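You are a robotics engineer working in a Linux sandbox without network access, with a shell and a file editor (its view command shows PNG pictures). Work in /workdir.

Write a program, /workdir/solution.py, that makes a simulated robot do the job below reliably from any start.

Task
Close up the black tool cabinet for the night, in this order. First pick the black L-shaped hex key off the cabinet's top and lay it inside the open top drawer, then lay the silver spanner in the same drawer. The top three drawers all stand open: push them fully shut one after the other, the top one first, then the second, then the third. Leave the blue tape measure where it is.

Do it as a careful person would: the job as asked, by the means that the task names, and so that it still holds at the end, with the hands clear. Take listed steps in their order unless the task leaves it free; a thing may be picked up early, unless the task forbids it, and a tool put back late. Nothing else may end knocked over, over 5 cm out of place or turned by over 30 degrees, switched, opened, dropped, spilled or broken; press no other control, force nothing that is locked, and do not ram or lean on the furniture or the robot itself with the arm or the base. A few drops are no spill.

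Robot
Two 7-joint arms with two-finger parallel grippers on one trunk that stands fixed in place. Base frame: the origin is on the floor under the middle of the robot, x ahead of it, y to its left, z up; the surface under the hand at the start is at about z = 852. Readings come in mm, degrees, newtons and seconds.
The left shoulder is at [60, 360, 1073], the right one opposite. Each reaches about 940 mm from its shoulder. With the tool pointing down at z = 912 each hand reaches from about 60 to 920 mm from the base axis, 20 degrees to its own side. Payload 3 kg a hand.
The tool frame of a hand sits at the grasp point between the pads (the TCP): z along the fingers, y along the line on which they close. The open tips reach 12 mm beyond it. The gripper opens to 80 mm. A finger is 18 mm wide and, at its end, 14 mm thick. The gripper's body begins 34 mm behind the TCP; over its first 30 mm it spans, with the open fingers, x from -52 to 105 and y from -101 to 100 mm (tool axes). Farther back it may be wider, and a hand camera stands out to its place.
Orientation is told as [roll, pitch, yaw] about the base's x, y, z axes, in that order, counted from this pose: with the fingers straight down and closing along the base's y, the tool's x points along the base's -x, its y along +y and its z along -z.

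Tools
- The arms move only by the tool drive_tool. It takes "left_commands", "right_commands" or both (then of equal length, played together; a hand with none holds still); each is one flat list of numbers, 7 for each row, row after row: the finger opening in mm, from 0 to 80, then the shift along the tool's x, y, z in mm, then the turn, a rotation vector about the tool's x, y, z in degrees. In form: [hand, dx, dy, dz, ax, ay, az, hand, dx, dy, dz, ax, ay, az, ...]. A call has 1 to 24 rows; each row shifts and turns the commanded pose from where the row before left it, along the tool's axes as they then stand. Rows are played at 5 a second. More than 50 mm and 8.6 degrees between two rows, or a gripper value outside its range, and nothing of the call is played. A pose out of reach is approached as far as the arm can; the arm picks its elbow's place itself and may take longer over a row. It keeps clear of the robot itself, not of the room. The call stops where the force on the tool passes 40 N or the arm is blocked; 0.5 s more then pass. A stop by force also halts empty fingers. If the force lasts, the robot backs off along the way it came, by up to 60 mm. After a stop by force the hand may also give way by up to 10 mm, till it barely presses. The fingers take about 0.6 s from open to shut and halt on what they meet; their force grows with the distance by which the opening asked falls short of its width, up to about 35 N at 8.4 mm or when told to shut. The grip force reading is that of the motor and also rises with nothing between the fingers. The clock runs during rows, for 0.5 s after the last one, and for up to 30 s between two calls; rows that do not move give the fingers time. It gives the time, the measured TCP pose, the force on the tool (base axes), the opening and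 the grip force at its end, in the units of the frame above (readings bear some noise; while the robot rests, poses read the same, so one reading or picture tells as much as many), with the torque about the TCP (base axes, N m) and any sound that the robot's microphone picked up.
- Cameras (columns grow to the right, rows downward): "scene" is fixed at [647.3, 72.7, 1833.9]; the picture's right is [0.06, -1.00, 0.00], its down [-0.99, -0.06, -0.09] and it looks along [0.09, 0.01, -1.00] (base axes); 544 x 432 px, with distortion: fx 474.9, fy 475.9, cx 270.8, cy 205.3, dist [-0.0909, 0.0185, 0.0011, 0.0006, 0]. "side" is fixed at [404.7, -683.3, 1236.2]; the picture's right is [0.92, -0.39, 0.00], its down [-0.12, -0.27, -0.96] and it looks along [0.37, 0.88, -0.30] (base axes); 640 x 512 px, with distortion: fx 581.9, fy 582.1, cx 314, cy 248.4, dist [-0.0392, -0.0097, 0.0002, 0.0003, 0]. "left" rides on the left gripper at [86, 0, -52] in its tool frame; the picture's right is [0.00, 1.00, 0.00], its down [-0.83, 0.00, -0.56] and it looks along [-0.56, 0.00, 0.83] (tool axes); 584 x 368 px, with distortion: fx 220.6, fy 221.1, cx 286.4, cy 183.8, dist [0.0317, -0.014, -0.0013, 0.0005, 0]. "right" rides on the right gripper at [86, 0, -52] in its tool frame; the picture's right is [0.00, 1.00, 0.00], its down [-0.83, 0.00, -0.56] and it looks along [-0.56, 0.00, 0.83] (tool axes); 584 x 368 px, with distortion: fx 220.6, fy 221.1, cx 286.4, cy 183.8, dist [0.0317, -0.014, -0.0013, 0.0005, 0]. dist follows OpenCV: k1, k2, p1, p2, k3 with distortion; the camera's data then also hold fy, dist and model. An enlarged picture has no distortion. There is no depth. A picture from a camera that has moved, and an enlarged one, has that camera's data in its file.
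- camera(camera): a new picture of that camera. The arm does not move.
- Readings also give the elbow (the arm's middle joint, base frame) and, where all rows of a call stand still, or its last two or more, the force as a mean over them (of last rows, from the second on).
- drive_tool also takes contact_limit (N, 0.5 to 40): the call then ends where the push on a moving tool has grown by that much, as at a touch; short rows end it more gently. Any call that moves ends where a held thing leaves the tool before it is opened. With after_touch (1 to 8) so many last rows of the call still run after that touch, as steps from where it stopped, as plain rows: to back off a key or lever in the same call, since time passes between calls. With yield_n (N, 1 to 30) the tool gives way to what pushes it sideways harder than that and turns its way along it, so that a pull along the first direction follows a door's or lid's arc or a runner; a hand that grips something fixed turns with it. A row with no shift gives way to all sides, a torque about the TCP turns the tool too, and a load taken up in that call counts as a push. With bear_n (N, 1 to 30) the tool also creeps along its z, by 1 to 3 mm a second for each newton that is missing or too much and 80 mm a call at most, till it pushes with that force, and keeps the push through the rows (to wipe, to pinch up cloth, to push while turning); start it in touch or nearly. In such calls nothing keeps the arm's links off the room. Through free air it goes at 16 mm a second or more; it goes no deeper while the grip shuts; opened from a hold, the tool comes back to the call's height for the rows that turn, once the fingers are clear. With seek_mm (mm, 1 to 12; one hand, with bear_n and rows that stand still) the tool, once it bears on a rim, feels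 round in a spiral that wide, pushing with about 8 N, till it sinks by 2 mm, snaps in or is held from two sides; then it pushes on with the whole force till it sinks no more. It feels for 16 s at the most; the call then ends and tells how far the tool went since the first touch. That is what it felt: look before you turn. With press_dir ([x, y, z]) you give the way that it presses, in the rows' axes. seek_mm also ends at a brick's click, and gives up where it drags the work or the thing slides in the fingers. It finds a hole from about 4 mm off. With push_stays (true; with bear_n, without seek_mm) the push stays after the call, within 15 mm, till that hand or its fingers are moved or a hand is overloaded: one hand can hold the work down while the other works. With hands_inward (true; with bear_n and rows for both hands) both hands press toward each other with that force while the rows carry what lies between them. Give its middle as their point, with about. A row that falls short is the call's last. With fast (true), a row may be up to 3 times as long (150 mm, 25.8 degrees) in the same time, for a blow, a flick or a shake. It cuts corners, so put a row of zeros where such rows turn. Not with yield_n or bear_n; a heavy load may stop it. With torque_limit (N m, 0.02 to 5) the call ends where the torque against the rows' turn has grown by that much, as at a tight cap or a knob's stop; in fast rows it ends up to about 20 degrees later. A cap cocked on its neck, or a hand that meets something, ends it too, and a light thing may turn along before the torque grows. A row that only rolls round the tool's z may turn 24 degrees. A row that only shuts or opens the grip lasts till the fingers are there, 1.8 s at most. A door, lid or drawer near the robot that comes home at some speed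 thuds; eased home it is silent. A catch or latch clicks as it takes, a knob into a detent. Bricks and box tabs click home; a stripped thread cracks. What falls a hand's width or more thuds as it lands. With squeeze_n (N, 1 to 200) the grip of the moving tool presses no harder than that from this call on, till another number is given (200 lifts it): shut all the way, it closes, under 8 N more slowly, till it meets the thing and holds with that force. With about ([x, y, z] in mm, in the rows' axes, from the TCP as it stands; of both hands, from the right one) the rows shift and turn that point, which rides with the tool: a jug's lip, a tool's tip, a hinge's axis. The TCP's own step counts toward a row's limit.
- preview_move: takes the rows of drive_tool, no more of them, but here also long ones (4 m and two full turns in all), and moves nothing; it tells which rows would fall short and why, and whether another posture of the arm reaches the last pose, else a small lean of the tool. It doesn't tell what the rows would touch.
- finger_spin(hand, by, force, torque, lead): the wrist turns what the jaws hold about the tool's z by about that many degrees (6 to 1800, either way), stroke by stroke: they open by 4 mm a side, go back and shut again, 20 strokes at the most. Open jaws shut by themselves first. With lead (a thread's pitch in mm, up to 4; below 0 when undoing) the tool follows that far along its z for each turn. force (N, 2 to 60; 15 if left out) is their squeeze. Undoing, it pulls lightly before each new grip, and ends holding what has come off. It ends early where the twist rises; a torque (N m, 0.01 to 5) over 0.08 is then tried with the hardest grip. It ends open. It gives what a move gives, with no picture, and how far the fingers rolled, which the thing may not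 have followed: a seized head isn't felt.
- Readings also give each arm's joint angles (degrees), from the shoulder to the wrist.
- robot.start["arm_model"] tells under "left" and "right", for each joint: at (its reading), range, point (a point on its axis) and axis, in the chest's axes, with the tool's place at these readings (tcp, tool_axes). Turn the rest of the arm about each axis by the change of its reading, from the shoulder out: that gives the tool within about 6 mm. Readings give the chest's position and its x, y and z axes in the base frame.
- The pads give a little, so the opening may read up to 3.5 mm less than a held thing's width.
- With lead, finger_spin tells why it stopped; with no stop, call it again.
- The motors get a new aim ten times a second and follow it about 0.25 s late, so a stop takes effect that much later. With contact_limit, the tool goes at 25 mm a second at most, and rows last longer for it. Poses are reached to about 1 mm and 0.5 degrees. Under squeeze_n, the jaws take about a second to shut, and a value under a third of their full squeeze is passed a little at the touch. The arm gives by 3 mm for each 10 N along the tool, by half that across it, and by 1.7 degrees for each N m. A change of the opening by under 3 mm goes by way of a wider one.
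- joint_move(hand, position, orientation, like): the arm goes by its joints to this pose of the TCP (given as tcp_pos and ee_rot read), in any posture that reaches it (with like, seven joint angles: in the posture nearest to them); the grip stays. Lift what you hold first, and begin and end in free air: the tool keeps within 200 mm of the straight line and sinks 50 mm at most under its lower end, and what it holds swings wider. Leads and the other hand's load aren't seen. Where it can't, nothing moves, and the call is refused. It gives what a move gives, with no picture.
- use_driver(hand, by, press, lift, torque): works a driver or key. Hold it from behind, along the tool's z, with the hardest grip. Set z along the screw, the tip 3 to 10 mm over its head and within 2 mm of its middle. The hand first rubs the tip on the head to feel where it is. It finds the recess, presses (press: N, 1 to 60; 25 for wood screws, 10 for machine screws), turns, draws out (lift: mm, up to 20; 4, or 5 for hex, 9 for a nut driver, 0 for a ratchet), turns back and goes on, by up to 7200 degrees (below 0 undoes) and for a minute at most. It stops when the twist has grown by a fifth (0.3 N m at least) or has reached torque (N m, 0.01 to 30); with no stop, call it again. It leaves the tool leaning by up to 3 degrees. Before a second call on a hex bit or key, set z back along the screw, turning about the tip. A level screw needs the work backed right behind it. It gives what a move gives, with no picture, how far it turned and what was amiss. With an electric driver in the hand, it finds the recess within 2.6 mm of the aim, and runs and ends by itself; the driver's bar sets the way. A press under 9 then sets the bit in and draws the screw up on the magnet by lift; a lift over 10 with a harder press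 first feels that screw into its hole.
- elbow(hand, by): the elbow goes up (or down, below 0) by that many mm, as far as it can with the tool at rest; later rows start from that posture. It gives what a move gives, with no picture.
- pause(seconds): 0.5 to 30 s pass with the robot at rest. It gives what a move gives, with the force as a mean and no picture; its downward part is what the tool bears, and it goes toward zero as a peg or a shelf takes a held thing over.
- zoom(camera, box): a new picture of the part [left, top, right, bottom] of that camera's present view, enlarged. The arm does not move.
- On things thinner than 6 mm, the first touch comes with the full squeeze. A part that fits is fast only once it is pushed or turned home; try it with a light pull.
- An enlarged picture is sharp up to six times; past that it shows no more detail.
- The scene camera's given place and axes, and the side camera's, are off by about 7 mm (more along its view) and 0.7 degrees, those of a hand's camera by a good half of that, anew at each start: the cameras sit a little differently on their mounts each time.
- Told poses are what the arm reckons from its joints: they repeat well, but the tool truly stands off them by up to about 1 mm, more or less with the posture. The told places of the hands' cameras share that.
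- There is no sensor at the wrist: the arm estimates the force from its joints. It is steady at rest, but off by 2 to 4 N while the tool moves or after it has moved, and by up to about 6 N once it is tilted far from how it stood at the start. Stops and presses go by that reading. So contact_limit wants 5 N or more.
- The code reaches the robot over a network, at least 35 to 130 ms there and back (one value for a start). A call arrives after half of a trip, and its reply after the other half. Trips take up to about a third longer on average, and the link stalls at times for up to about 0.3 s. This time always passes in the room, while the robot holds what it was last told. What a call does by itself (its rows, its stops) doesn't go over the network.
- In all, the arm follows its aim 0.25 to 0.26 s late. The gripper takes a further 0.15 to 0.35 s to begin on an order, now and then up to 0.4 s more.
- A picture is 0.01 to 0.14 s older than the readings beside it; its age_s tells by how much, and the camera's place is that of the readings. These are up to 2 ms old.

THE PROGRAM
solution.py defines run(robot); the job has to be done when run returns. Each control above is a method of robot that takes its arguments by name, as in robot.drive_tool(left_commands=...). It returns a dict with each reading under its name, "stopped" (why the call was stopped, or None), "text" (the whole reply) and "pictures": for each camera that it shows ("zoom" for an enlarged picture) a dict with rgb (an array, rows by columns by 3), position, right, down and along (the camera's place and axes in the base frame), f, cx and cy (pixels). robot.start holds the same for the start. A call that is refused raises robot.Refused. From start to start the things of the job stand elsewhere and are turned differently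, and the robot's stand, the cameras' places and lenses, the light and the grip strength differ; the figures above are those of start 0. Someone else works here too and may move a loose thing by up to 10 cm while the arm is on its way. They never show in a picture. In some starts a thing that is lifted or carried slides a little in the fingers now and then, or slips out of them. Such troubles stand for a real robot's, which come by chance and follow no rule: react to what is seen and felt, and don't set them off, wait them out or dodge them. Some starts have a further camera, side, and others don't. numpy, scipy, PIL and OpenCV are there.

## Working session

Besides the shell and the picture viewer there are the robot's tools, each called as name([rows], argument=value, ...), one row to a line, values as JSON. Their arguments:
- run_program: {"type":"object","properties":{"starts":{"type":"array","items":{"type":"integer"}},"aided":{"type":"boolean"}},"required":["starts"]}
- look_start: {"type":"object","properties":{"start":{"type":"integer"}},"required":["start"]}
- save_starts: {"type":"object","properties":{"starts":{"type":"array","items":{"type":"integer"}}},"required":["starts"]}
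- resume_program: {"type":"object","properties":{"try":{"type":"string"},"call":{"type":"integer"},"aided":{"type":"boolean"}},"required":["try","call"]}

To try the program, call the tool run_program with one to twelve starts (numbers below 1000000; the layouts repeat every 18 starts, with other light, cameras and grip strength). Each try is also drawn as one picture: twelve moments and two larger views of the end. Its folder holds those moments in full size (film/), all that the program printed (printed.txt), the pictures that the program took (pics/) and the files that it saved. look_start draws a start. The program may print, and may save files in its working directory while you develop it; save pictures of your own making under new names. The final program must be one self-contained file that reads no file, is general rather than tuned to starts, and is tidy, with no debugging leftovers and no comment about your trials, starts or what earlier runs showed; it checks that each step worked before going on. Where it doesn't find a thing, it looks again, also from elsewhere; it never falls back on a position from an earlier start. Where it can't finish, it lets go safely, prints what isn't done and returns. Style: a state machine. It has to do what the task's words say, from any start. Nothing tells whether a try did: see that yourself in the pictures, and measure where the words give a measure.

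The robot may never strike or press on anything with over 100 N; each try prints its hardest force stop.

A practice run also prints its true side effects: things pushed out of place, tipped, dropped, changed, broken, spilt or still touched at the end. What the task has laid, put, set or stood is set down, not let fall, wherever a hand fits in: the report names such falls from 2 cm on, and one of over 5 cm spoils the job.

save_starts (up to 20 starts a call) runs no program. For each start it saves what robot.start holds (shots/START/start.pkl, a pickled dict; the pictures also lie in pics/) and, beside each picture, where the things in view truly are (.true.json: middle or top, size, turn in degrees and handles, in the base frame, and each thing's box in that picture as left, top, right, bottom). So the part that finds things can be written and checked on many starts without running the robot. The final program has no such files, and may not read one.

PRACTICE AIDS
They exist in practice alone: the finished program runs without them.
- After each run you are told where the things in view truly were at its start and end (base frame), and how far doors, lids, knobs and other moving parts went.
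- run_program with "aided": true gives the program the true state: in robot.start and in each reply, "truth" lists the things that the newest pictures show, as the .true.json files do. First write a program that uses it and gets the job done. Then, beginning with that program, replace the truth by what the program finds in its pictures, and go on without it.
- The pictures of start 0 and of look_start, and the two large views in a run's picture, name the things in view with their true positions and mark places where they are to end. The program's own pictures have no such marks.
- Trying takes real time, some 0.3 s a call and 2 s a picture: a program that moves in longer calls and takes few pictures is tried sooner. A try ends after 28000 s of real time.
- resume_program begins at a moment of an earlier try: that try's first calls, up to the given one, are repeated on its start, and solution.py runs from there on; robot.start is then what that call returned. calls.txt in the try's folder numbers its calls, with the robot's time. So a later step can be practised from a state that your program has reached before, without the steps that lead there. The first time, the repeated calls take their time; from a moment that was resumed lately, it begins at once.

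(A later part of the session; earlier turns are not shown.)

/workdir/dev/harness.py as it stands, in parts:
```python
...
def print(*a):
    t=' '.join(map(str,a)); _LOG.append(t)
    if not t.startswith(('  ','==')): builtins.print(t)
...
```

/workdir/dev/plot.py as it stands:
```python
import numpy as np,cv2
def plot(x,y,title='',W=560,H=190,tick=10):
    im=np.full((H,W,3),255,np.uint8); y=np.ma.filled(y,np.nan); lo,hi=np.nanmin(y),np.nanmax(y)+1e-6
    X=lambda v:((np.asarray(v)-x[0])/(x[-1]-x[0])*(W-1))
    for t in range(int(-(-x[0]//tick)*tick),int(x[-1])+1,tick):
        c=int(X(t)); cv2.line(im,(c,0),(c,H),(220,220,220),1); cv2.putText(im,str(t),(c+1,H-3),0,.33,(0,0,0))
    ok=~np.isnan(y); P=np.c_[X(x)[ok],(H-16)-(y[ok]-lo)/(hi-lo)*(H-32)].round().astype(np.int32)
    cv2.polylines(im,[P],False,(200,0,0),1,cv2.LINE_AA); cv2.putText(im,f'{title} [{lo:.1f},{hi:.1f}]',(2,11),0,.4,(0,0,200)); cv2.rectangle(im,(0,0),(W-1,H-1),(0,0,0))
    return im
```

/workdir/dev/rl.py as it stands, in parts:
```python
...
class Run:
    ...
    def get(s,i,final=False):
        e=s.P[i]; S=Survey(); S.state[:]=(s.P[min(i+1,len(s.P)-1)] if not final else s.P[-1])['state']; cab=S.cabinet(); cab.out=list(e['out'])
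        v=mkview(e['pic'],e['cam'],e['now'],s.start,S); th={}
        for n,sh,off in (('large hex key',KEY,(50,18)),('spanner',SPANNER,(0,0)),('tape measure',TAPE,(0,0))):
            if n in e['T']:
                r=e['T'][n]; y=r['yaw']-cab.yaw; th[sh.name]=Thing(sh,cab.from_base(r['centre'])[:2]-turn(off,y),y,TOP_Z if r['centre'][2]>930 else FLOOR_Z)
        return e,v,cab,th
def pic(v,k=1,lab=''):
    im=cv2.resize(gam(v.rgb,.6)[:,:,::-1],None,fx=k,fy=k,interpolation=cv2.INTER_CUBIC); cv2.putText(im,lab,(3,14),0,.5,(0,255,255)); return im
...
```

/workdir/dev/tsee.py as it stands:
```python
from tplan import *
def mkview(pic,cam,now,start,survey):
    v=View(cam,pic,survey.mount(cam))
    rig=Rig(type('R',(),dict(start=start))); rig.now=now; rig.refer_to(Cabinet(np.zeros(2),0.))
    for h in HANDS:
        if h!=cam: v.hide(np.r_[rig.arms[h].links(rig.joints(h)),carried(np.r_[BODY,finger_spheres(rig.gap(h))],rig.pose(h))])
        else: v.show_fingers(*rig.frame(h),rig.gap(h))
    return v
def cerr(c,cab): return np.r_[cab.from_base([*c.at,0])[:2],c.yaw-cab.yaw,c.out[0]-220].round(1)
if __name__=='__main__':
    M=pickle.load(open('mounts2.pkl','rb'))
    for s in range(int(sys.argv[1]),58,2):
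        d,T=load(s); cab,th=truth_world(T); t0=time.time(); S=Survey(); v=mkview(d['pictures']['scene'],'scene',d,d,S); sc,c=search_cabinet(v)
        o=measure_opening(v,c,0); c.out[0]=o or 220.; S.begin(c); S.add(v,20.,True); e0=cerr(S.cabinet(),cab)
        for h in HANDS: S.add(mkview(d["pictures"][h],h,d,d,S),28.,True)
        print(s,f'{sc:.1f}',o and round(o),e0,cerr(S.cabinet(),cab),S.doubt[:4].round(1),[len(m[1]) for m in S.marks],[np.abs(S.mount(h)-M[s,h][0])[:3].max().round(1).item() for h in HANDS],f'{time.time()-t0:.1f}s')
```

View /workdir/dev/m1.png

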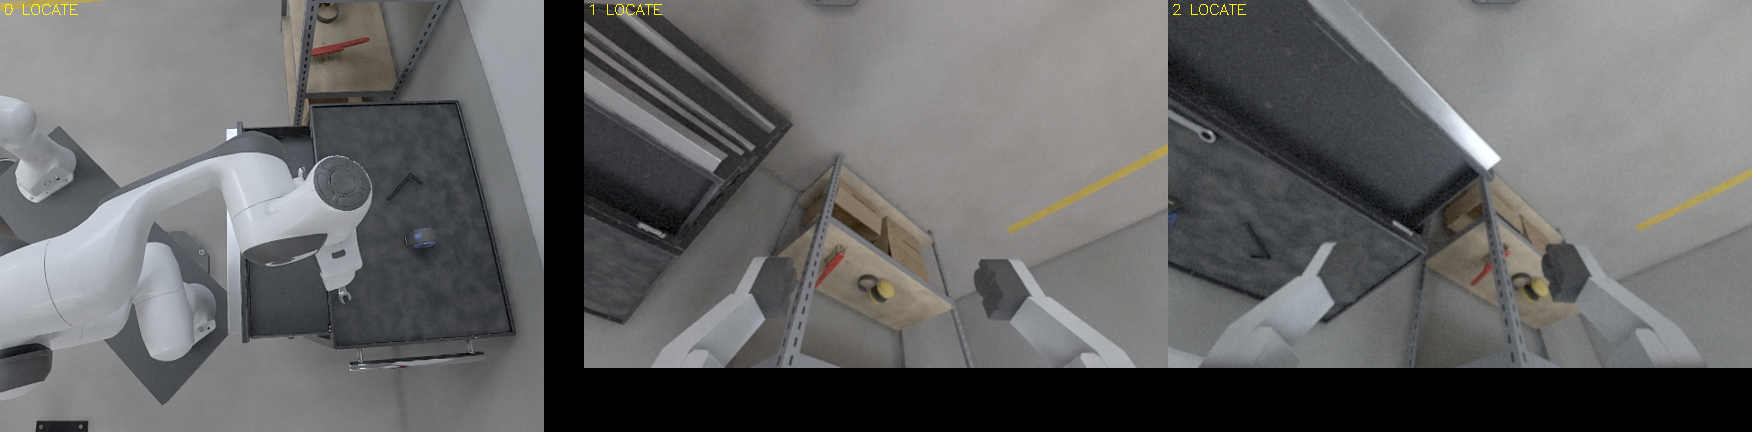

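```bash
cd /workdir/dev; ls ../runs | tail -15; cat ../runs/012*start23*/log.txt | cut -c1-200; echo; grep -n "TOUCH\|PLAN\|left the\|== " ../runs/012*start25*/log.txt | cut -c1-150 | head -70
```

```text
011_start3
011_start4
011_start8
012_start18
012_start19
012_start20
012_start21
012_start22
012_start23
012_start24
012_start25
012_start26
012_start27
012_start28
012_start29
== LOCATE t0 call0
  SEARCH 4.3
  #1 t3 l J p[-374.5 378.6 1247.0 49.9 0.0] F[0 -1 -1] g79.9 q[36 -5 0 98 0 86 41] dq[-1 -0 1 0 0 0 -0]  
  #2 t5 l J p[-462.0 428.0 1237.9 55.2 -0.1] F[0 -2 0] g79.9 q[29 -18 -0 114 0 84 39] dq[0 -0 -0 0 0 -0 0]  
  #3 t6 l J p[-550.0 477.2 1229.3 59.8 0.0] F[1 -1 -1] g79.9 q[18 -30 0 125 0 85 33] dq[-0 -0 0 0 0 -0 -0]  
  #4 t7 l J p[-637.4 527.5 1219.8 64.9 0.1] F[-0 -3 0] g79.9 q[4 -38 0 132 0 86 24] dq[-0 -0 0 0 0 -0 -0]  
  #5 t8 l J p[-725.2 577.7 1211.3 69.7 0.1] F[1 -1 -1] g79.9 q[-13 -41 -0 136 0 86 12] dq[0 0 -0 0 0 -0 -0]  
  #6 t10 l J p[-812.9 627.2 1202.3 75.1 0.0] F[-1 -0 -1] g79.9 q[-29 -40 -1 136 -0 84 0] dq[1 -0 -1 0 -0 -0 0]  
  #8 t12 r J p[-63.1 -123.2 1203.1 14.8 0.1] F[0 -2 -0] g79.9 q[-29 -40 -1 136 -0 84 0] dq[1 0 -1 -0 -0 0 1]  
  #10 pic0 camera scene
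  SEARCH 4.6
  OPENING 0 None
== LOCATE t13 call10
  #11 t16 l J p[-718.9 555.3 1212.2 65.0 -0.1] F[-1 -1 -0] g79.9 q[-10 -44 0 137 0 87 10] dq[-0 -0 0 0 0 -0 -0]  
  #12 t17 l J p[-625.5 484.0 1220.3 55.3 -0.1] F[-1 -1 -0] g79.9 q[10 -41 0 134 0 87 21] dq[-1 0 0 0 0 -0 0]  
  #13 t18 l J p[-532.1 411.7 1229.8 45.0 0.2] F[-0 1 -1] g79.9 q[26 -31 1 126 0 86 27] dq[-1 0 1 -0 1 0 -1]  
  #15 pic1 camera left
  SEARCH 2.0
  OPENING 0 202.0
== LOCATE t19 call15
  #16 t22 l J p[-626.1 483.1 1220.5 54.9 0.0] F[-1 -1 0] g79.9 q[10 -41 0 134 1 87 20] dq[-1 -0 0 0 1 -0 -1]  
  #17 t23 l J p[-719.8 555.7 1211.6 65.2 -0.1] F[0 -1 -0] g79.9 q[-10 -44 -0 137 -0 87 10] dq[0 -0 -0 0 -0 -0 0]  
  #18 t25 l J p[-812.9 627.0 1203.4 75.1 0.0] F[-1 0 -1] g79.9 q[-29 -40 -1 136 -0 84 1] dq[1 -0 -1 -0 -0 -0 1]  
  #20 t27 r J p[-135.3 -29.0 1212.0 24.8 0.1] F[0 -2 -1] g79.9 q[-10 -44 -0 137 -0 87 11] dq[0 -0 -0 0 -0 -0 0]  
  #21 t29 r J p[-206.4 64.0 1221.0 34.7 0.1] F[-0 -2 -0] g79.9 q[10 -41 1 134 0 87 21] dq[-1 -0 1 0 0 0 -0]  
  #22 t30 r J p[-278.4 157.7 1230.1 45.0 0.0] F[1 -1 0] g79.9 q[27 -31 1 126 0 86 28] dq[-1 0 1 -0 0 0 -0]  
  #24 pic2 camera right
  SEARCH 2.4
  OPENING 0 32.0
== GIVE_UP t31 call24
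  #25 t34 r J p[-206.4 64.7 1220.4 35.2 0.0] F[0 -2 1] g79.9 q[11 -41 0 134 0 87 21] dq[-0 0 0 0 0 -0 -0]  
  #26 t35 r J p[-134.0 -29.0 1212.1 25.1 0.2] F[1 -1 -1] g79.9 q[-10 -44 -0 137 0 87 10] dq[0 0 -0 -0 0 0 -0]  
  #27 t37 r J p[-63.0 -121.7 1202.5 15.0 0.0] F[0 -1 -0] g79.9 q[-29 -40 -1 136 -0 84 0] dq[1 0 -1 -0 -0 -0 0]  
Not done: the hex key isn't laid in the drawer; the spanner isn't laid in the drawer; the top drawer isn't shut; the second drawer isn't shut; the third drawer isn't shut.

1:== LOCATE t0 call0
14:== SURVEY t13 call10
21:== SEEK t22 call16
30:== APPROACH t29 call22
31:  PLAN pick right [151 217 974 85 -15] sw-15.0 open35.0 cost23 -> [-141 160 866 162 -15] n3 0.6s
37:== AIM t41 call28
43:  PLAN pick right [152 213 974 85 -15] sw-15.0 open35.0 cost22 -> [-141 160 866 162 -15] n3 0.3s
48:== PINCH t48 call34
51:  TOUCH 0.3 F[0.2 -0.2 -0.6]
54:== CARRY t57 call40
55:  #41 t59 r 4 p[151.5 213.2 989.3 84.8 -14.8] F[-0 1 -0] g0.0 q[8 54 -11 52 20 64 -44]  stopped in row 4 (right hand): the held thing left the tool
56:== RECOVER t59 call41
64:== APPROACH t65 call46
65:  PLAN pick right [153 215 974 83 -15] sw-15.0 open35.0 cost22 -> [-141 160 866 162 -15] n3 0.8s
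67:== AIM t69 call48
73:  PLAN pick right [152 214 974 84 -15] sw-15.0 open35.0 cost22 -> [-141 160 866 162 -15] n3 0.4s
78:== PINCH t75 call54
81:  TOUCH 0.2 F[-1.2 -0.6 0.9]
84:== CARRY t84 call60
85:  #61 t86 r 4 p[151.3 213.5 988.3 83.4 -14.8] F[-1 -1 1] g0.0 q[9 54 -12 53 21 63 -43]  stopped in row 4 (right hand): the held thing left the tool
86:== RECOVER t86 call61
94:== APPROACH t92 call66
95:  PLAN pick right [151 215 974 82 -15] sw-15.0 open35.0 cost22 -> [-141 160 866 162 -15] n3 0.4s
97:== AIM t96 call68
103:  PLAN pick right [151 216 974 82 -15] sw-15.0 open35.0 cost22 -> [-141 160 866 162 -15] n3 0.4s
108:== PINCH t102 call74
111:  TOUCH 0.5 F[-1.0 1.0 -0.2]
114:== CARRY t112 call80
115:  #81 t113 r 4 p[150.4 215.5 990.0 81.5 -14.9] F[-2 -0 0] g0.0 q[10 54 -14 52 22 63 -41]  stopped in row 4 (right hand): the held thing left the t
116:== RECOVER t113 call81
124:== APPROACH t120 call86
125:  PLAN pick right [152 217 974 81 -15] sw-15.0 open35.0 cost23 -> [-141 160 866 162 -15] n3 0.3s
127:== AIM t123 call88
133:  PLAN pick right [152 216 974 81 -15] sw-15.0 open35.0 cost22 -> [-141 160 866 162 -15] n3 0.4s
138:== PINCH t130 call94
141:  TOUCH 0.3 F[-1.5 0.1 1.7]
144:== CARRY t139 call100
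145:  #101 t140 r 4 p[152.2 216.3 988.6 80.8 -15.0] F[-1 -0 0] g0.0 q[9 54 -12 52 20 63 -40]  stopped in row 4 (right hand): the held thing left the t
146:== RECOVER t140 call101
154:== APPROACH t147 call106
155:  PLAN pick right [154 217 974 80 -15] sw-15.0 open35.0 cost23 -> [-141 160 866 162 -15] n3 0.3s
157:== AIM t150 call108
163:  PLAN pick right [154 218 974 80 -15] sw-15.0 open35.0 cost23 -> [-141 160 866 162 -15] n3 0.3s
168:== PINCH t157 call114
171:  TOUCH 0.4 F[-0.7 0.4 0.5]
174:== CARRY t166 call120
175:  #121 t167 r 4 p[154.2 216.9 988.9 80.2 -14.8] F[-1 0 1] g0.0 q[8 55 -11 51 18 64 -39]  stopped in row 4 (right hand): the held thing left the to
176:== RECOVER t167 call121
184:== APPROACH t174 call126
185:  PLAN pick right [155 219 974 79 -15] sw-15.0 open35.0 cost23 -> [-141 160 866 162 -15] n3 0.3s
187:== AIM t177 call128
193:  PLAN pick right [155 219 974 79 -15] sw-15.0 open35.0 cost23 -> [-141 160 866 162 -15] n3 0.3s
198:== PINCH t184 call134
201:  TOUCH 0.2 F[-2.1 -0.1 0.1]
204:== CARRY t192 call140
205:  #141 t194 r 4 p[154.9 218.3 989.6 78.3 -15.1] F[-2 0 0] g0.0 q[9 55 -12 51 20 63 -37]  stopped in row 4 (right hand): the held thing left the to
206:== RECOVER t194 call141
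214:== APPROACH t200 call146
215:  PLAN pick right [155 220 974 77 -15] sw-15.0 open35.0 cost23 -> [-141 160 866 162 -15] n3 0.3s
217:== AIM t204 call148
223:  PLAN pick right [155 219 974 77 -15] sw-15.0 open35.0 cost23 -> [-141 160 866 162 -15] n3 0.3s
228:== PINCH t211 call154
231:  TOUCH 0.3 F[-0.4 1.1 1.4]
234:== CARRY t220 call160
235:  #161 t221 r 4 p[154.7 218.8 989.5 77.1 -14.9] F[-1 1 0] g0.0 q[9 55 -11 50 18 63 -35]  stopped in row 4 (right hand): the held thing left the to
236:== RECOVER t221 call161
244:== APPROACH t228 call166
245:  PLAN pick right [156 220 974 76 -15] sw-15.0 open35.0 cost23 -> [-141 160 866 162 -15] n3 0.3s
247:== AIM t231 call168
253:  PLAN pick right [156 220 974 76 -15] sw-15.0 open35.0 cost23 -> [-141 160 866 162 -15] n3 0.3s
```

```bash
cd /workdir/dev; sed -n 43,62p ../runs/012*start25*/log.txt | cut -c1-170; echo ...; grep -n "== CARRY" ../runs/012*start25*/log.txt; n=$(grep -n "== LAY" ../runs/012*start25*/log.txt | head -1 | cut -d: -f1); sed -n $((n-26)),$((n+3))p ../runs/012*start25*/log.txt | cut -c1-170
cat > tgrip.py <<'EOF'
import glob,re
rows=[]
for f in sorted(glob.glob('/workdir/runs/0*/log.txt')):
    L=open(f).read().split('\n'); plan=None
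    for i,l in enumerate(L):
        if 'PLAN pick' in l: plan=l
        if l.startswith('== CARRY') and plan:
            m=re.search(r'pick (\w+) \[(.*?)\]',plan)
            if not m: continue
            p=list(map(float,m.group(2).split()))
            prev=[x for x in L[i-4:i] if ' g' in x and ' p[' in x]
            if not prev: continue
            g=float(re.search(r' g([\d.]+)',prev[-1]).group(1)); z=float(re.search(r'p\[(.*?)\]',prev[-1]).group(1).split()[2])
            j=i+1
            while j<len(L) and not L[j].startswith('=='): j+=1
            seg=L[i+1:j]; nxt=L[j].split()[1] if j<len(L) else ''
            gs=[float(re.search(r' g([\d.]+)',x).group(1)) for x in seg if ' p[' in x]
            if any('DROP' in x for x in seg): continue
            rows.append((f.split('/')[3],'key' if g<10.5 else 'span',p[4],p[2],z,g,gs,nxt))
for r in sorted(rows,key=lambda r:(r[1],r[2])):
    if r[1]=='key' or r[7]!='LAY': print(*r)
EOF
python3 tgrip.py
```

```text
  PLAN pick right [152 213 974 85 -15] sw-15.0 open35.0 cost22 -> [-141 160 866 162 -15] n3 0.3s
  #31 t45 r 3 p[149.0 197.6 1070.1 85.2 -14.9] F[-2 -0 -0] g35.3 q[8 48 -13 50 20 72 -44]   
  #32 t47 r 9 p[151.0 213.6 998.2 84.8 -15.4] F[-0 -0 -0] g35.3 q[9 53 -11 52 20 64 -44]   
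  #34 pic4 camera right
  HAS_LEFT False hex key s3.9 [155 247] 265 z960 err[5.6 1.2] -0.0
== PINCH t48 call34
  #35 t50 r 5 p[151.4 213.6 977.0 84.7 -14.9] F[-0 -1 0] g35.3 q[9 54 -11 54 20 62 -44]   
  #36 t52 r 13 p[151.6 213.6 974.2 85.3 -14.9] F[0 0 0] g35.2 q[9 54 -11 54 20 62 -45]  stopped in row 10 (right hand): CONTACT 
  TOUCH 0.3 F[0.2 -0.2 -0.6]
  #38 t54 r 1 p[152.6 213.0 975.1 84.7 -14.9] F[-1 0 1] g35.3 q[9 54 -11 54 20 62 -45]   
  #39 t56 r 3 p[152.8 212.9 977.5 84.8 -14.9] F[-2 1 3] g7.7 q[9 54 -11 53 20 62 -45]   
== CARRY t57 call40
  #41 t59 r 4 p[151.5 213.2 989.3 84.8 -14.8] F[-0 1 -0] g0.0 q[8 54 -11 52 20 64 -44]  stopped in row 4 (right hand): the held thing left the tool 
== RECOVER t59 call41
  #42 t60 r 3 p[150.9 213.4 989.7 84.8 -14.8] F[-0 -0 -0] g31.0 q[8 53 -11 53 20 64 -44]   
  #43 t62 r 9 p[149.1 194.1 1085.6 84.8 -14.8] F[-1 -1 -1] g31.0 q[7 48 -11 49 18 73 -43]   
  #44 t64 r 3 p[149.1 194.1 1086.0 84.8 -14.8] F[-0 0 0] g80.0 q[7 48 -11 49 18 73 -43]   
  #46 pic5 camera right
  FIND tape measure s1.3 [250 116] 180 z960 err[0.8 -1.1] 0.0
  FIND spanner s0.3 [28 208] 134 z960 err[124.6 -158.4] -41.2
...
54:== CARRY t57 call40
84:== CARRY t84 call60
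114:== CARRY t112 call80
144:== CARRY t139 call100
174:== CARRY t166 call120
204:== CARRY t192 call140
234:== CARRY t220 call160
264:== CARRY t247 call180
294:== CARRY t274 call200
324:== CARRY t301 call220
354:== CARRY t329 call240
384:== CARRY t356 call260
424:== CARRY t405 call293
  FIND hex key s3.8 [171 256] 254 z960 err[4.7 1.9] 0.4
== APPROACH t337 call246
  PLAN pick right [162 224 974 74 -20] sw-15.0 open35.0 cost25 -> [-144 160 866 162 -20] n3 0.3s
  #247 t340 r J p[154.8 198.7 1068.6 74.3 -19.9] F[-1 -1 0] g80.0 q[10 44 -13 61 21 60 -36] dq[-1 -0 2 0 -2 -0 1]  
== AIM t341 call248
  #249 pic36 camera right
  CAB [1.3 0.6 0.0 0.7] doubt [0.5 0.7 0.1 1.3] [14, 15] [-4.4 1.2 5.1 0.0 -0.2 0.2]
  FIND tape measure s0.8 [245 116] 182 z960 err[4.6 -1.3] 2.0
  FIND spanner s0.2 [28 206] 134 z960 err[124.4 -157.5] -40.8
  FIND hex key s3.8 [171 256] 254 z960 err[4.8 2.2] 0.3
  PLAN pick right [162 223 974 74 -20] sw-15.0 open35.0 cost25 -> [-144 160 866 162 -20] n3 0.2s
  #251 t344 r 3 p[154.9 198.5 1068.9 74.3 -19.9] F[-2 -0 1] g34.6 q[10 44 -13 61 21 60 -36]   
  #252 t346 r 9 p[161.6 224.1 999.0 74.4 -19.9] F[-2 0 1] g34.6 q[9 53 -12 55 22 57 -35]   
  #254 pic37 camera right
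  HAS_LEFT False hex key s3.8 [171 256] 254 z960 err[4.8 2.2] 0.3
== PINCH t347 call254
  #255 t349 r 5 p[161.7 223.3 977.8 74.3 -19.9] F[-0 -0 1] g34.6 q[9 53 -11 57 22 54 -36]   
  #256 t351 r 14 p[161.7 223.3 974.5 74.3 -19.9] F[-1 0 2] g34.6 q[9 53 -11 57 22 54 -36]  stopped in row 10 (right hand): CONTACT 
  TOUCH 0.1 F[-1.3 0.3 1.8]
  #258 t353 r 1 p[161.6 223.4 975.4 74.3 -20.6] F[-1 0 -0] g34.6 q[9 53 -11 58 22 52 -36]   
  #259 t355 r 3 p[161.6 223.4 975.9 74.3 -20.6] F[-1 1 2] g7.7 q[9 53 -11 58 22 52 -36]   
== CARRY t356 call260
  #261 t357 r 4 p[162.6 223.6 1006.3 74.3 -19.9] F[-1 1 0] g7.7 q[9 52 -11 54 21 57 -35]   
  #262 t359 r J p[60.4 202.1 1006.4 103.5 -19.8] F[-2 0 -0] g7.7 q[4 35 3 82 17 52 -61] dq[0 -0 -1 0 0 0 0]  
  #263 t360 r J p[-41.7 181.4 1006.1 132.7 -20.0] F[-1 -0 -0] g7.7 q[5 25 7 96 20 56 -87] dq[-1 0 2 0 -1 -0 0]  
  #264 t362 r J p[-143.6 159.8 1006.8 161.9 -20.0] F[-1 0 -0] g7.7 q[32 19 -16 104 28 65 -114] dq[-2 -0 2 0 -1 -0 0]  
== LAY t363 call265
  #266 t366 r 14 p[-143.5 159.9 938.0 161.8 -20.0] F[-1 -1 0] g7.7 q[31 24 -14 107 31 58 -118]   
  #267 t370 r 14 p[-143.9 159.8 869.0 162.3 -20.0] F[0 -0 -0] g7.7 q[29 30 -12 108 34 51 -122]   
  #268 t371 r 13 p[-143.9 159.9 868.2 162.3 -20.1] F[-0 0 2] g7.7 q[29 30 -12 107 34 51 -122]  stopped in row 6 (right hand): CONTACT 
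008_start7 key -20.0 974.0 975.4 7.7 [7.7, 7.7, 7.7, 7.7] LAY
012_start25 key -20.0 974.0 975.9 7.7 [7.7, 7.7, 7.7, 7.7] LAY
009_start12 key -15.0 974.0 976.3 7.8 [7.8, 7.7, 7.7] LAY
011_start4 key -15.0 974.0 976.0 8.0 [8.0, 8.0, 8.0] LAY
012_start25 key -15.0 974.0 977.5 7.7 [0.0] RECOVER
012_start25 key -15.0 974.0 977.5 7.8 [0.0] RECOVER
012_start25 key -15.0 974.0 977.4 7.7 [0.0] RECOVER
012_start25 key -15.0 974.0 977.5 7.7 [0.0] RECOVER
012_start25 key -15.0 974.0 977.4 7.7 [0.0] RECOVER
012_start25 key -15.0 974.0 977.4 7.8 [0.0] RECOVER
012_start25 key -15.0 974.0 977.3 7.8 [0.0] RECOVER
012_start25 key -15.0 974.0 977.5 7.8 [0.0] RECOVER
012_start25 key -15.0 974.0 977.5 7.8 [0.0] RECOVER
012_start25 key -15.0 974.0 977.6 7.7 [0.0] RECOVER
012_start25 key -15.0 974.0 977.2 7.8 [0.0] RECOVER
007_start1 key -10.0 973.0 974.5 8.1 [8.1, 8.1, 8.1] LAY
007_start3 key -10.0 973.0 974.9 7.8 [7.8, 7.8, 7.8] LAY
009_start15 key -10.0 973.0 975.1 8.0 [8.0, 8.0, 8.0] LAY
010_start14 key -10.0 865.0 867.5 8.1 [8.1, 8.1] LAY
011_start16 key -10.0 973.0 974.1 8.1 [8.1, 8.1, 8.1] LAY
011_start3 key -10.0 973.0 975.2 7.8 [7.8, 7.8, 7.7] PUT_BACK
012_start19 key -10.0 973.0 974.8 7.8 [7.8, 7.8, 7.8] LAY
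012_start21 key -10.0 973.0 974.3 7.8 [7.8, 7.8, 7.8] LAY
012_start28 key -10.0 973.0 975.0 8.0 [0.0] RECOVER
012_start28 key -10.0 973.0 974.3 8.0 [8.0, 8.0, 8.0] LAY
011_start3 key -5.0 973.0 974.5 7.8 [7.8, 7.8, 7.8] LAY
012_start22 key -5.0 973.0 974.0 8.1 [8.1, 8.1, 8.1] LAY
012_start29 key -5.0 973.0 974.2 8.1 [8.1, 8.1, 8.1] LAY
007_start0 key 0.0 972.0 973.4 7.8 [7.8, 7.8, 7.8] LAY
007_start2 key 0.0 972.0 973.5 7.9 [7.9, 7.9, 7.9] LAY
007_start3 key 0.0 864.0 865.5 7.8 [7.8, 7.8] LAY
007_start4 key 0.0 972.0 973.0 8.0 [8.0, 8.0, 8.0] LAY
007_start5 key 0.0 972.0 972.9 7.9 [7.9, 7.9, 7.9, 7.9] LAY
008_start11 key 0.0 972.0 974.3 8.1 [8.1, 8.1, 8.1] LAY
008_start6 key 0.0 972.0 972.9 7.9 [7.9, 7.9, 7.9, 7.9] LAY
008_start8 key 0.0 972.0 973.3 8.2 [8.2, 8.2, 8.2] LAY
009_start14 key 0.0 972.0 974.4 8.1 [8.1, 8.1, 8.1] LAY
009_start17 key 0.0 972.0 972.9 7.8 [7.8, 7.8, 7.8] LAY
009_start17 key 0.0 864.0 865.0 7.8 [7.8, 7.8] LAY
010_start1 key 0.0 972.0 973.1 8.1 [8.1, 8.1, 8.1] LAY
010_start12 key 0.0 972.0 972.8 8.1 [8.1, 8.1] LAY
010_start15 key 0.0 864.0 865.3 8.0 [8.0, 8.0] LAY
010_start2 key 0.0 972.0 973.2 8.1 [8.1, 8.1, 8.1] LAY
011_start17 key 0.0 972.0 973.1 7.8 [7.8, 7.8, 7.8] PUT_BACK
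011_start17 key 0.0 972.0 973.7 7.8 [7.8, 7.8, 7.8] LAY
011_start4 key 0.0 972.0 973.4 8.0 [8.0, 8.0] PUT_BACK
011_start8 key 0.0 972.0 973.6 8.2 [8.2, 0.0, 0.0] RECOVER
011_start8 key 0.0 972.0 973.2 8.2 [8.2, 8.2, 8.2] LAY
012_start18 key 0.0 972.0 973.4 7.9 [7.9, 7.9, 7.9] LAY
012_start20 key 0.0 972.0 973.1 8.0 [8.0, 8.0, 8.0] LAY
012_start24 key 0.0 972.0 973.9 7.9 [7.9, 7.9, 7.9] LAY
012_start26 key 0.0 972.0 973.5 8.1 [8.1, 8.1, 8.1] LAY
009_start13 key 5.0 973.0 974.5 8.1 [8.1, 8.1, 8.1, 8.1] LAY
008_start10 key 25.0 975.0 976.1 7.9 [7.9, 7.9, 7.6, 7.6] LAY
012_start27 key 25.0 975.0 976.1 8.1 [8.1, 8.1, 8.1, 8.1, 8.1] LAY
008_start9 key 30.0 975.0 976.4 7.7 [7.7, 7.7, 7.7, 7.7, 7.7] LAY
009_start16 key 30.0 975.0 976.1 8.1 [8.1, 8.1, 8.1, 8.1] LAY
011_start16 key 30.0 975.0 976.0 8.1 [8.1, 8.1, 8.1] PUT_BACK
012_start19 span -10.0 973.0 975.3 12.5 [0.0] RECOVER
011_start8 span -5.0 973.0 973.7 12.6 [12.6, 12.6] GIVE_UP
009_start17 span 0.0 972.0 973.3 13.2 [13.2, 0.0] RECOVER
011_start17 span 0.0 972.0 972.8 12.6 [12.6, 12.6, 12.6] GIVE_UP
011_start4 span 5.0 973.0 974.7 12.5 [12.5, 12.5] GIVE_UP
011_start3 span 20.0 974.0 975.7 13.1 [13.1, 13.0] GIVE_UP
011_start16 span 30.0 975.0 975.2 12.7 [12.7, 12.7, 12.7, 12.7, 12.7] GIVE_UP
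```

```bash
cd /workdir/dev; cat > tgrip2.py <<'EOF'
import glob,re,numpy as np
for f in sorted(glob.glob('/workdir/runs/01[02]*/log.txt')+glob.glob('/workdir/runs/00[789]*/log.txt')):
    L=open(f).read().split('\n'); plan=None; last=None
    for i,l in enumerate(L):
        if l.startswith('== CARRY'):
            prev=[x for x in L[i-5:i] if ' g' in x and ' p[' in x][-3:]
            P=np.array([list(map(float,re.search(r'p\[(.*?)\]',x).group(1).split())) for x in prev])
            t=[x for x in L[i-5:i] if 'TOUCH' in x][-1]
            g=float(re.search(r' g([\d.]+)',prev[-1]).group(1))
            q=re.search(r'q\[(.*?)\]',prev[-1]).group(1); F=re.search(r'F\[(.*?)\]',prev[-1]).group(1)
            if f.endswith('25/log.txt') and last==round(P[0,4]/5): continue
            last=round(P[0,4]/5)
            print(f.split('/')[3].ljust(12),'key ' if g<10.5 else 'span',f'{P[0,4]:5.0f}',t.split()[1].rjust(5),'dz1 %.1f dz2 %.1f'%(P[1,2]-P[0,2],P[2,2]-P[1,2]),'dxy2 %.1f'%np.hypot(*(P[2,:2]-P[1,:2])),'F',F,'q',q)
EOF
python3 tgrip2.py | sort -k2,2 -k3,3n
```

```text
008_start7   key    -20   0.1 dz1 1.1 dz2 -0.1 dxy2 0.0 F -3 -1 -2 q 10 50 -13 62 27 55 -50
007_start1   key    -10   0.3 dz1 0.8 dz2 0.0 dxy2 0.0 F 1 1 0 q 11 47 2 64 5 61 -38
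007_start3   key    -10   0.5 dz1 1.2 dz2 -0.1 dxy2 0.2 F -0 0 -2 q 5 52 0 56 7 65 -43
010_start1   key    -10   0.3 dz1 0.8 dz2 -0.2 dxy2 0.0 F 0 1 2 q 6 48 3 62 5 63 -45
007_start0   key     -0   0.3 dz1 1.2 dz2 -0.1 dxy2 0.1 F -2 1 -1 q 45 25 -43 107 21 56 43
007_start2   key      0   0.4 dz1 1.2 dz2 0.0 dxy2 0.0 F -1 -0 0 q 18 34 2 84 -0 62 -40
007_start3   key      0   0.6 dz1 0.9 dz2 0.0 dxy2 0.1 F 0 2 2 q 18 37 -1 96 1 47 3
007_start4   key      0   0.3 dz1 0.9 dz2 -0.2 dxy2 1.1 F 0 -0 -2 q 17 47 2 62 -2 71 -52
007_start5   key     -0   0.1 dz1 0.7 dz2 0.1 dxy2 0.1 F 0 0 0 q -4 29 -20 94 11 59 -25
008_start6   key      0  -0.2 dz1 1.1 dz2 0.0 dxy2 0.1 F 0 -1 0 q 8 30 -20 93 12 59 9
008_start8   key     -0   0.4 dz1 1.1 dz2 -0.1 dxy2 0.0 F 0 -0 1 q 7 14 -15 115 5 51 7
010_start0   key     -0   0.5 dz1 1.0 dz2 0.0 dxy2 0.1 F -1 1 -0 q 48 27 -47 106 24 57 41
010_start1   key      0   0.3 dz1 1.0 dz2 -0.2 dxy2 0.6 F 0 -0 0 q 12 38 1 77 -0 64 -27
010_start2   key      0   0.5 dz1 0.8 dz2 0.0 dxy2 0.0 F 0 -1 -0 q 21 35 1 82 -1 63 -43
010_start2   key      0   0.6 dz1 1.2 dz2 -0.2 dxy2 0.2 F -2 -1 -1 q 18 34 1 85 -1 62 -40
008_start9   key     30   0.4 dz1 0.8 dz2 0.3 dxy2 0.1 F -0 0 -0 q 8 56 -1 55 -3 38 -173
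007_start3   span   -15   0.3 dz1 0.8 dz2 0.0 dxy2 0.0 F 0 -0 1 q 5 49 4 60 12 68 -80
007_start1   span   -10   0.8 dz1 0.8 dz2 0.1 dxy2 0.2 F -1 2 -0 q 14 48 2 63 7 64 -54
010_start1   span   -10   0.5 dz1 0.6 dz2 0.1 dxy2 0.7 F 1 2 -0 q 12 47 5 64 5 63 -54
007_start2   span    -5   0.2 dz1 0.9 dz2 -0.1 dxy2 0.1 F -0 -2 -1 q 18 47 -1 64 1 64 5
010_start2   span    -5   0.3 dz1 1.0 dz2 0.1 dxy2 0.1 F 1 -1 0 q 17 48 0 61 -0 66 4
007_start0   span     0   0.5 dz1 1.1 dz2 0.0 dxy2 0.0 F -1 0 -0 q 20 48 -13 62 10 72 -94
007_start4   span     0   1.0 dz1 1.4 dz2 0.0 dxy2 0.2 F 0 0 1 q 17 48 -0 61 0 72 34
008_start6   span     0  -0.3 dz1 1.1 dz2 0.2 dxy2 1.0 F -0 0 2 q 8 42 -16 72 12 68 3
008_start7   span     0   0.0 dz1 1.2 dz2 0.0 dxy2 0.0 F -1 1 1 q 12 32 -20 89 12 60 39
008_start8   span    -0   0.2 dz1 0.9 dz2 0.2 dxy2 0.9 F 0 -0 -0 q 4 46 1 64 -1 70 -69
008_start9   span     0   0.2 dz1 1.1 dz2 -0.1 dxy2 0.0 F 2 -1 -1 q 11 46 0 63 0 70 68
010_start0   span     0   0.5 dz1 1.0 dz2 -0.2 dxy2 0.1 F -1 1 0 q 28 51 -26 60 21 73 -85
007_start5   span    20   0.3 dz1 0.8 dz2 0.0 dxy2 0.1 F 0 -0 1 q -35 -12 2 148 -26 50 -66
012_start25  key    -20   0.1 dz1 0.9 dz2 0.5 dxy2 0.0 F -1 1 2 q 9 53 -11 58 22 52 -36
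009_start12  key    -15  -0.3 dz1 1.2 dz2 1.5 dxy2 0.3 F -3 1 1 q 23 50 2 61 4 55 -20
012_start25  key    -15   0.3 dz1 0.9 dz2 2.4 dxy2 0.2 F -2 1 3 q 9 54 -11 53 20 62 -45
009_start15  key    -10   0.6 dz1 1.0 dz2 0.1 dxy2 0.0 F -1 2 0 q 18 51 2 58 2 62 -22
010_start14  key    -10   0.9 dz1 1.1 dz2 0.1 dxy2 0.1 F 1 1 3 q 45 51 -0 74 -5 47 31
010_start15  key    -10   0.7 dz1 0.9 dz2 0.1 dxy2 0.1 F 0 -1 1 q 23 52 2 56 2 63 -22
012_start19  key    -10   0.2 dz1 1.2 dz2 0.0 dxy2 0.2 F 0 0 -1 q 10 48 4 62 4 62 -40
012_start21  key    -10  -0.2 dz1 1.1 dz2 0.0 dxy2 0.1 F 1 -1 -1 q 5 52 2 56 5 64 -39
012_start28  key    -10   0.6 dz1 0.2 dz2 0.1 dxy2 0.1 F 1 1 -2 q 12 50 -1 59 -4 62 28
012_start28  key    -10   0.6 dz1 1.2 dz2 -0.1 dxy2 0.2 F -1 2 -2 q 12 50 -0 58 -4 62 26
010_start12  key     -5  -0.0 dz1 1.0 dz2 0.1 dxy2 0.0 F -1 1 -0 q 19 48 0 61 1 66 -12
012_start22  key     -5   0.2 dz1 1.3 dz2 -0.1 dxy2 0.1 F 1 0 -1 q 17 46 2 64 3 67 -54
012_start29  key     -5   0.5 dz1 1.2 dz2 -0.2 dxy2 0.1 F -1 -1 1 q 11 47 2 64 2 67 -50
008_start11  key      0   1.1 dz1 1.2 dz2 0.1 dxy2 0.1 F 0 -0 1 q 13 44 1 68 -0 68 -48
009_start14  key     -0   1.0 dz1 1.5 dz2 -0.1 dxy2 0.0 F -0 0 -0 q 9 44 0 67 0 69 -40
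009_start17  key      0   0.3 dz1 0.8 dz2 0.0 dxy2 0.0 F 1 0 0 q 30 23 -17 122 11 36 33
009_start17  key     -0   0.0 dz1 1.0 dz2 -0.1 dxy2 1.1 F 1 -0 0 q 9 44 -15 68 11 69 -30
010_start12  key      0   0.0 dz1 1.0 dz2 -0.2 dxy2 1.2 F -1 1 -1 q 23 34 -1 84 0 62 9
010_start14  key      0   0.9 dz1 1.2 dz2 0.0 dxy2 0.0 F 0 -0 0 q 8 42 2 70 -2 67 -129
010_start15  key     -0   0.3 dz1 1.0 dz2 0.0 dxy2 0.1 F 0 0 -0 q 34 35 1 100 -1 45 -124
012_start18  key      0   0.6 dz1 0.8 dz2 0.0 dxy2 0.3 F -0 -0 0 q 45 26 -44 107 21 56 43
012_start20  key      0   0.2 dz1 1.1 dz2 -0.1 dxy2 0.1 F 1 -1 -0 q 17 32 2 88 -1 61 -41
012_start24  key      0   0.8 dz1 1.1 dz2 0.0 dxy2 0.0 F -0 -1 1 q 1 13 -14 117 4 50 10
012_start26  key     -0   0.5 dz1 1.0 dz2 0.0 dxy2 0.0 F 1 1 -1 q 4 14 -13 115 4 51 9
009_start13  key      5   0.4 dz1 1.4 dz2 0.0 dxy2 0.0 F -2 -0 -0 q 14 44 -1 68 -3 64 -147
008_start10  key     25   0.1 dz1 1.0 dz2 0.3 dxy2 0.1 F -2 0 2 q 12 56 -2 53 -10 48 -153
012_start27  key     25   0.4 dz1 0.9 dz2 0.1 dxy2 0.1 F -1 -1 -1 q 7 60 0 47 -3 48 -173
009_start16  key     30  -0.1 dz1 1.3 dz2 0.0 dxy2 0.1 F -2 -0 -0 q 12 59 5 51 -0 41 -187
012_start19  span   -10   0.7 dz1 0.8 dz2 0.1 dxy2 0.1 F -0 1 0 q 14 48 2 62 8 65 -61
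012_start19  span   -10   0.8 dz1 1.0 dz2 0.1 dxy2 0.1 F 1 2 -1 q 14 48 2 63 7 64 -55
012_start21  span   -10   0.6 dz1 0.9 dz2 0.2 dxy2 0.1 F 0 -1 1 q 6 49 4 59 7 70 -80
009_start13  span    -5   0.2 dz1 1.0 dz2 -0.1 dxy2 0.1 F -0 -0 0 q 20 45 -0 68 -1 63 8
012_start20  span    -5   0.1 dz1 1.0 dz2 0.4 dxy2 1.2 F -1 -1 2 q 18 48 0 62 -0 65 7
012_start22  span    -5   1.1 dz1 1.1 dz2 0.1 dxy2 0.4 F -3 -1 0 q 18 48 -1 62 -3 66 39
012_start26  span    -5   0.5 dz1 0.9 dz2 0.2 dxy2 0.2 F -1 0 -1 q 14 48 -12 62 15 69 -68
012_start26  span    -5   0.8 dz1 1.1 dz2 -0.1 dxy2 0.1 F 1 1 -1 q 33 34 -15 104 19 43 -84
012_start28  span    -5  -0.0 dz1 1.0 dz2 0.0 dxy2 0.1 F 0 -0 -1 q 15 48 -2 60 -4 70 73
012_start29  span    -5   0.5 dz1 0.6 dz2 0.0 dxy2 0.2 F -0 -0 1 q 22 49 4 60 1 69 -65
008_start10  span     0   0.5 dz1 0.6 dz2 0.3 dxy2 0.1 F 2 0 2 q 11 47 -1 62 0 70 66
008_start11  span     0   1.2 dz1 1.0 dz2 0.1 dxy2 0.1 F -0 -0 0 q 25 46 1 63 -1 70 -64
009_start12  span     0  -0.1 dz1 1.2 dz2 0.0 dxy2 0.0 F -1 -1 0 q 6 48 -0 61 0 71 -72
009_start15  span     0   0.6 dz1 1.3 dz2 -1.1 dxy2 0.3 F 2 -0 1 q -1 42 -1 71 0 67 -86
009_start16  span     0  -0.3 dz1 0.9 dz2 0.0 dxy2 0.1 F 0 1 1 q 14 47 -0 63 0 71 -90
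009_start17  span     0   0.2 dz1 0.5 dz2 0.1 dxy2 0.0 F 0 -0 1 q 16 30 -42 100 23 58 29
009_start17  span    -0   0.0 dz1 1.3 dz2 0.1 dxy2 0.0 F -0 1 1 q 12 33 -43 97 25 60 22
010_start12  span     0  -0.3 dz1 1.2 dz2 -0.1 dxy2 0.0 F -1 -1 -0 q 6 48 -2 61 1 72 -73
010_start14  span     0   1.0 dz1 1.1 dz2 -0.2 dxy2 0.4 F 0 0 2 q 24 38 -0 77 0 65 18
010_start15  span     0   0.7 dz1 0.9 dz2 0.2 dxy2 0.0 F 0 -1 1 q -3 42 1 70 -1 67 -85
012_start24  span    -0   1.2 dz1 1.1 dz2 -0.4 dxy2 0.2 F 0 -1 1 q 8 42 -16 72 12 68 3
012_start25  span     0   0.5 dz1 1.0 dz2 0.0 dxy2 0.0 F 1 0 1 q 12 32 -20 89 12 60 40
012_start27  span     5   0.1 dz1 0.5 dz2 0.2 dxy2 0.2 F -0 -2 -0 q 14 48 -2 61 -4 69 -114
012_start18  span    20   0.5 dz1 0.8 dz2 0.0 dxy2 0.6 F 0 -0 2 q 27 54 -27 55 43 76 86
009_start14  span    30   0.9 dz1 1.1 dz2 0.0 dxy2 0.1 F -0 1 2 q 20 56 -1 56 -7 38 -166
010_start14  span    30   0.9 dz1 0.7 dz2 0.3 dxy2 0.1 F 4 2 1 q 19 57 -1 55 -7 39 -166
```

```bash
cd /workdir/dev; cat t7.py; sed -n 1,60p tfind.py; cat > tm.py <<'EOF'
from rl import *
R=Run('012_start23'); e,v,cab,th=R.get(0)
im=pic(v,2); m=cv2.resize(v.free,None,fx=2,fy=2)<.5; im[m,2]=np.minimum(255,im[m,2].astype(int)+60)
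cv2.imwrite('m1.png',im); print(v.position)
EOF
python3 tm.py
```

```text
from tfind import *
o=[]
for s in range(58):
    d,T=load(s); cab,th=truth_world(T); S=Survey(); v=mkview(d['pictures']['scene'],'scene',d,d,S); sc,c=search_cabinet(v); r=measure_opening(v,c,0); o.append((s,r and round(r)))
print(o)
from tsee import *
def terr(t,th):
    if t is None: return 'None'
    r=th.get(t.shape.name)
    return f"{t.score:.1f} "+(f"[{' '.join(f'{x:.1f}' for x in turn(t.middle-r.middle,-r.yaw))} {wrap(t.yaw-r.yaw):.1f} m{t.mirror:.0f}]" if r else f'@{t.at.round()} {t.yaw:.0f}')
def scan(v,cab,z,mid,reach):
    out=[]; t=find_tape(v,cab); out.append(t)
    if t and t.score>1: v.free*=1-v.outline(cab.to_base(t.corners()),4)
    t=STENCILS[SPANNER].find(v,cab,z,mid,reach); out.append(t)
    if t and t.score>1:
        for k in range(3): v.free*=1-v.outline(cab.to_base(t.corners()[8*k:8*k+8]),3)
    out.append(STENCILS[KEY].find(v,cab,z,mid,reach)); return out
if __name__=='__main__':
    for s in range(int(sys.argv[1]),58,2):
        d,T=load(s); cab,th=truth_world(T); S=Survey(); v=mkview(d['pictures']['scene'],'scene',d,d,S); sc,c=search_cabinet(v)
        o=measure_opening(v,c,0); c.out[0]=o or 220.; S.begin(c); S.add(v,20.,True); t0=time.time()
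        r=scan(v,S.cabinet(),TOP_Z,(230,0),340)
        print(s,' | '.join(terr(t,th) for t in r),f'{time.time()-t0:.1f}s')
[ 185.7 -572.5 1867.8]
```

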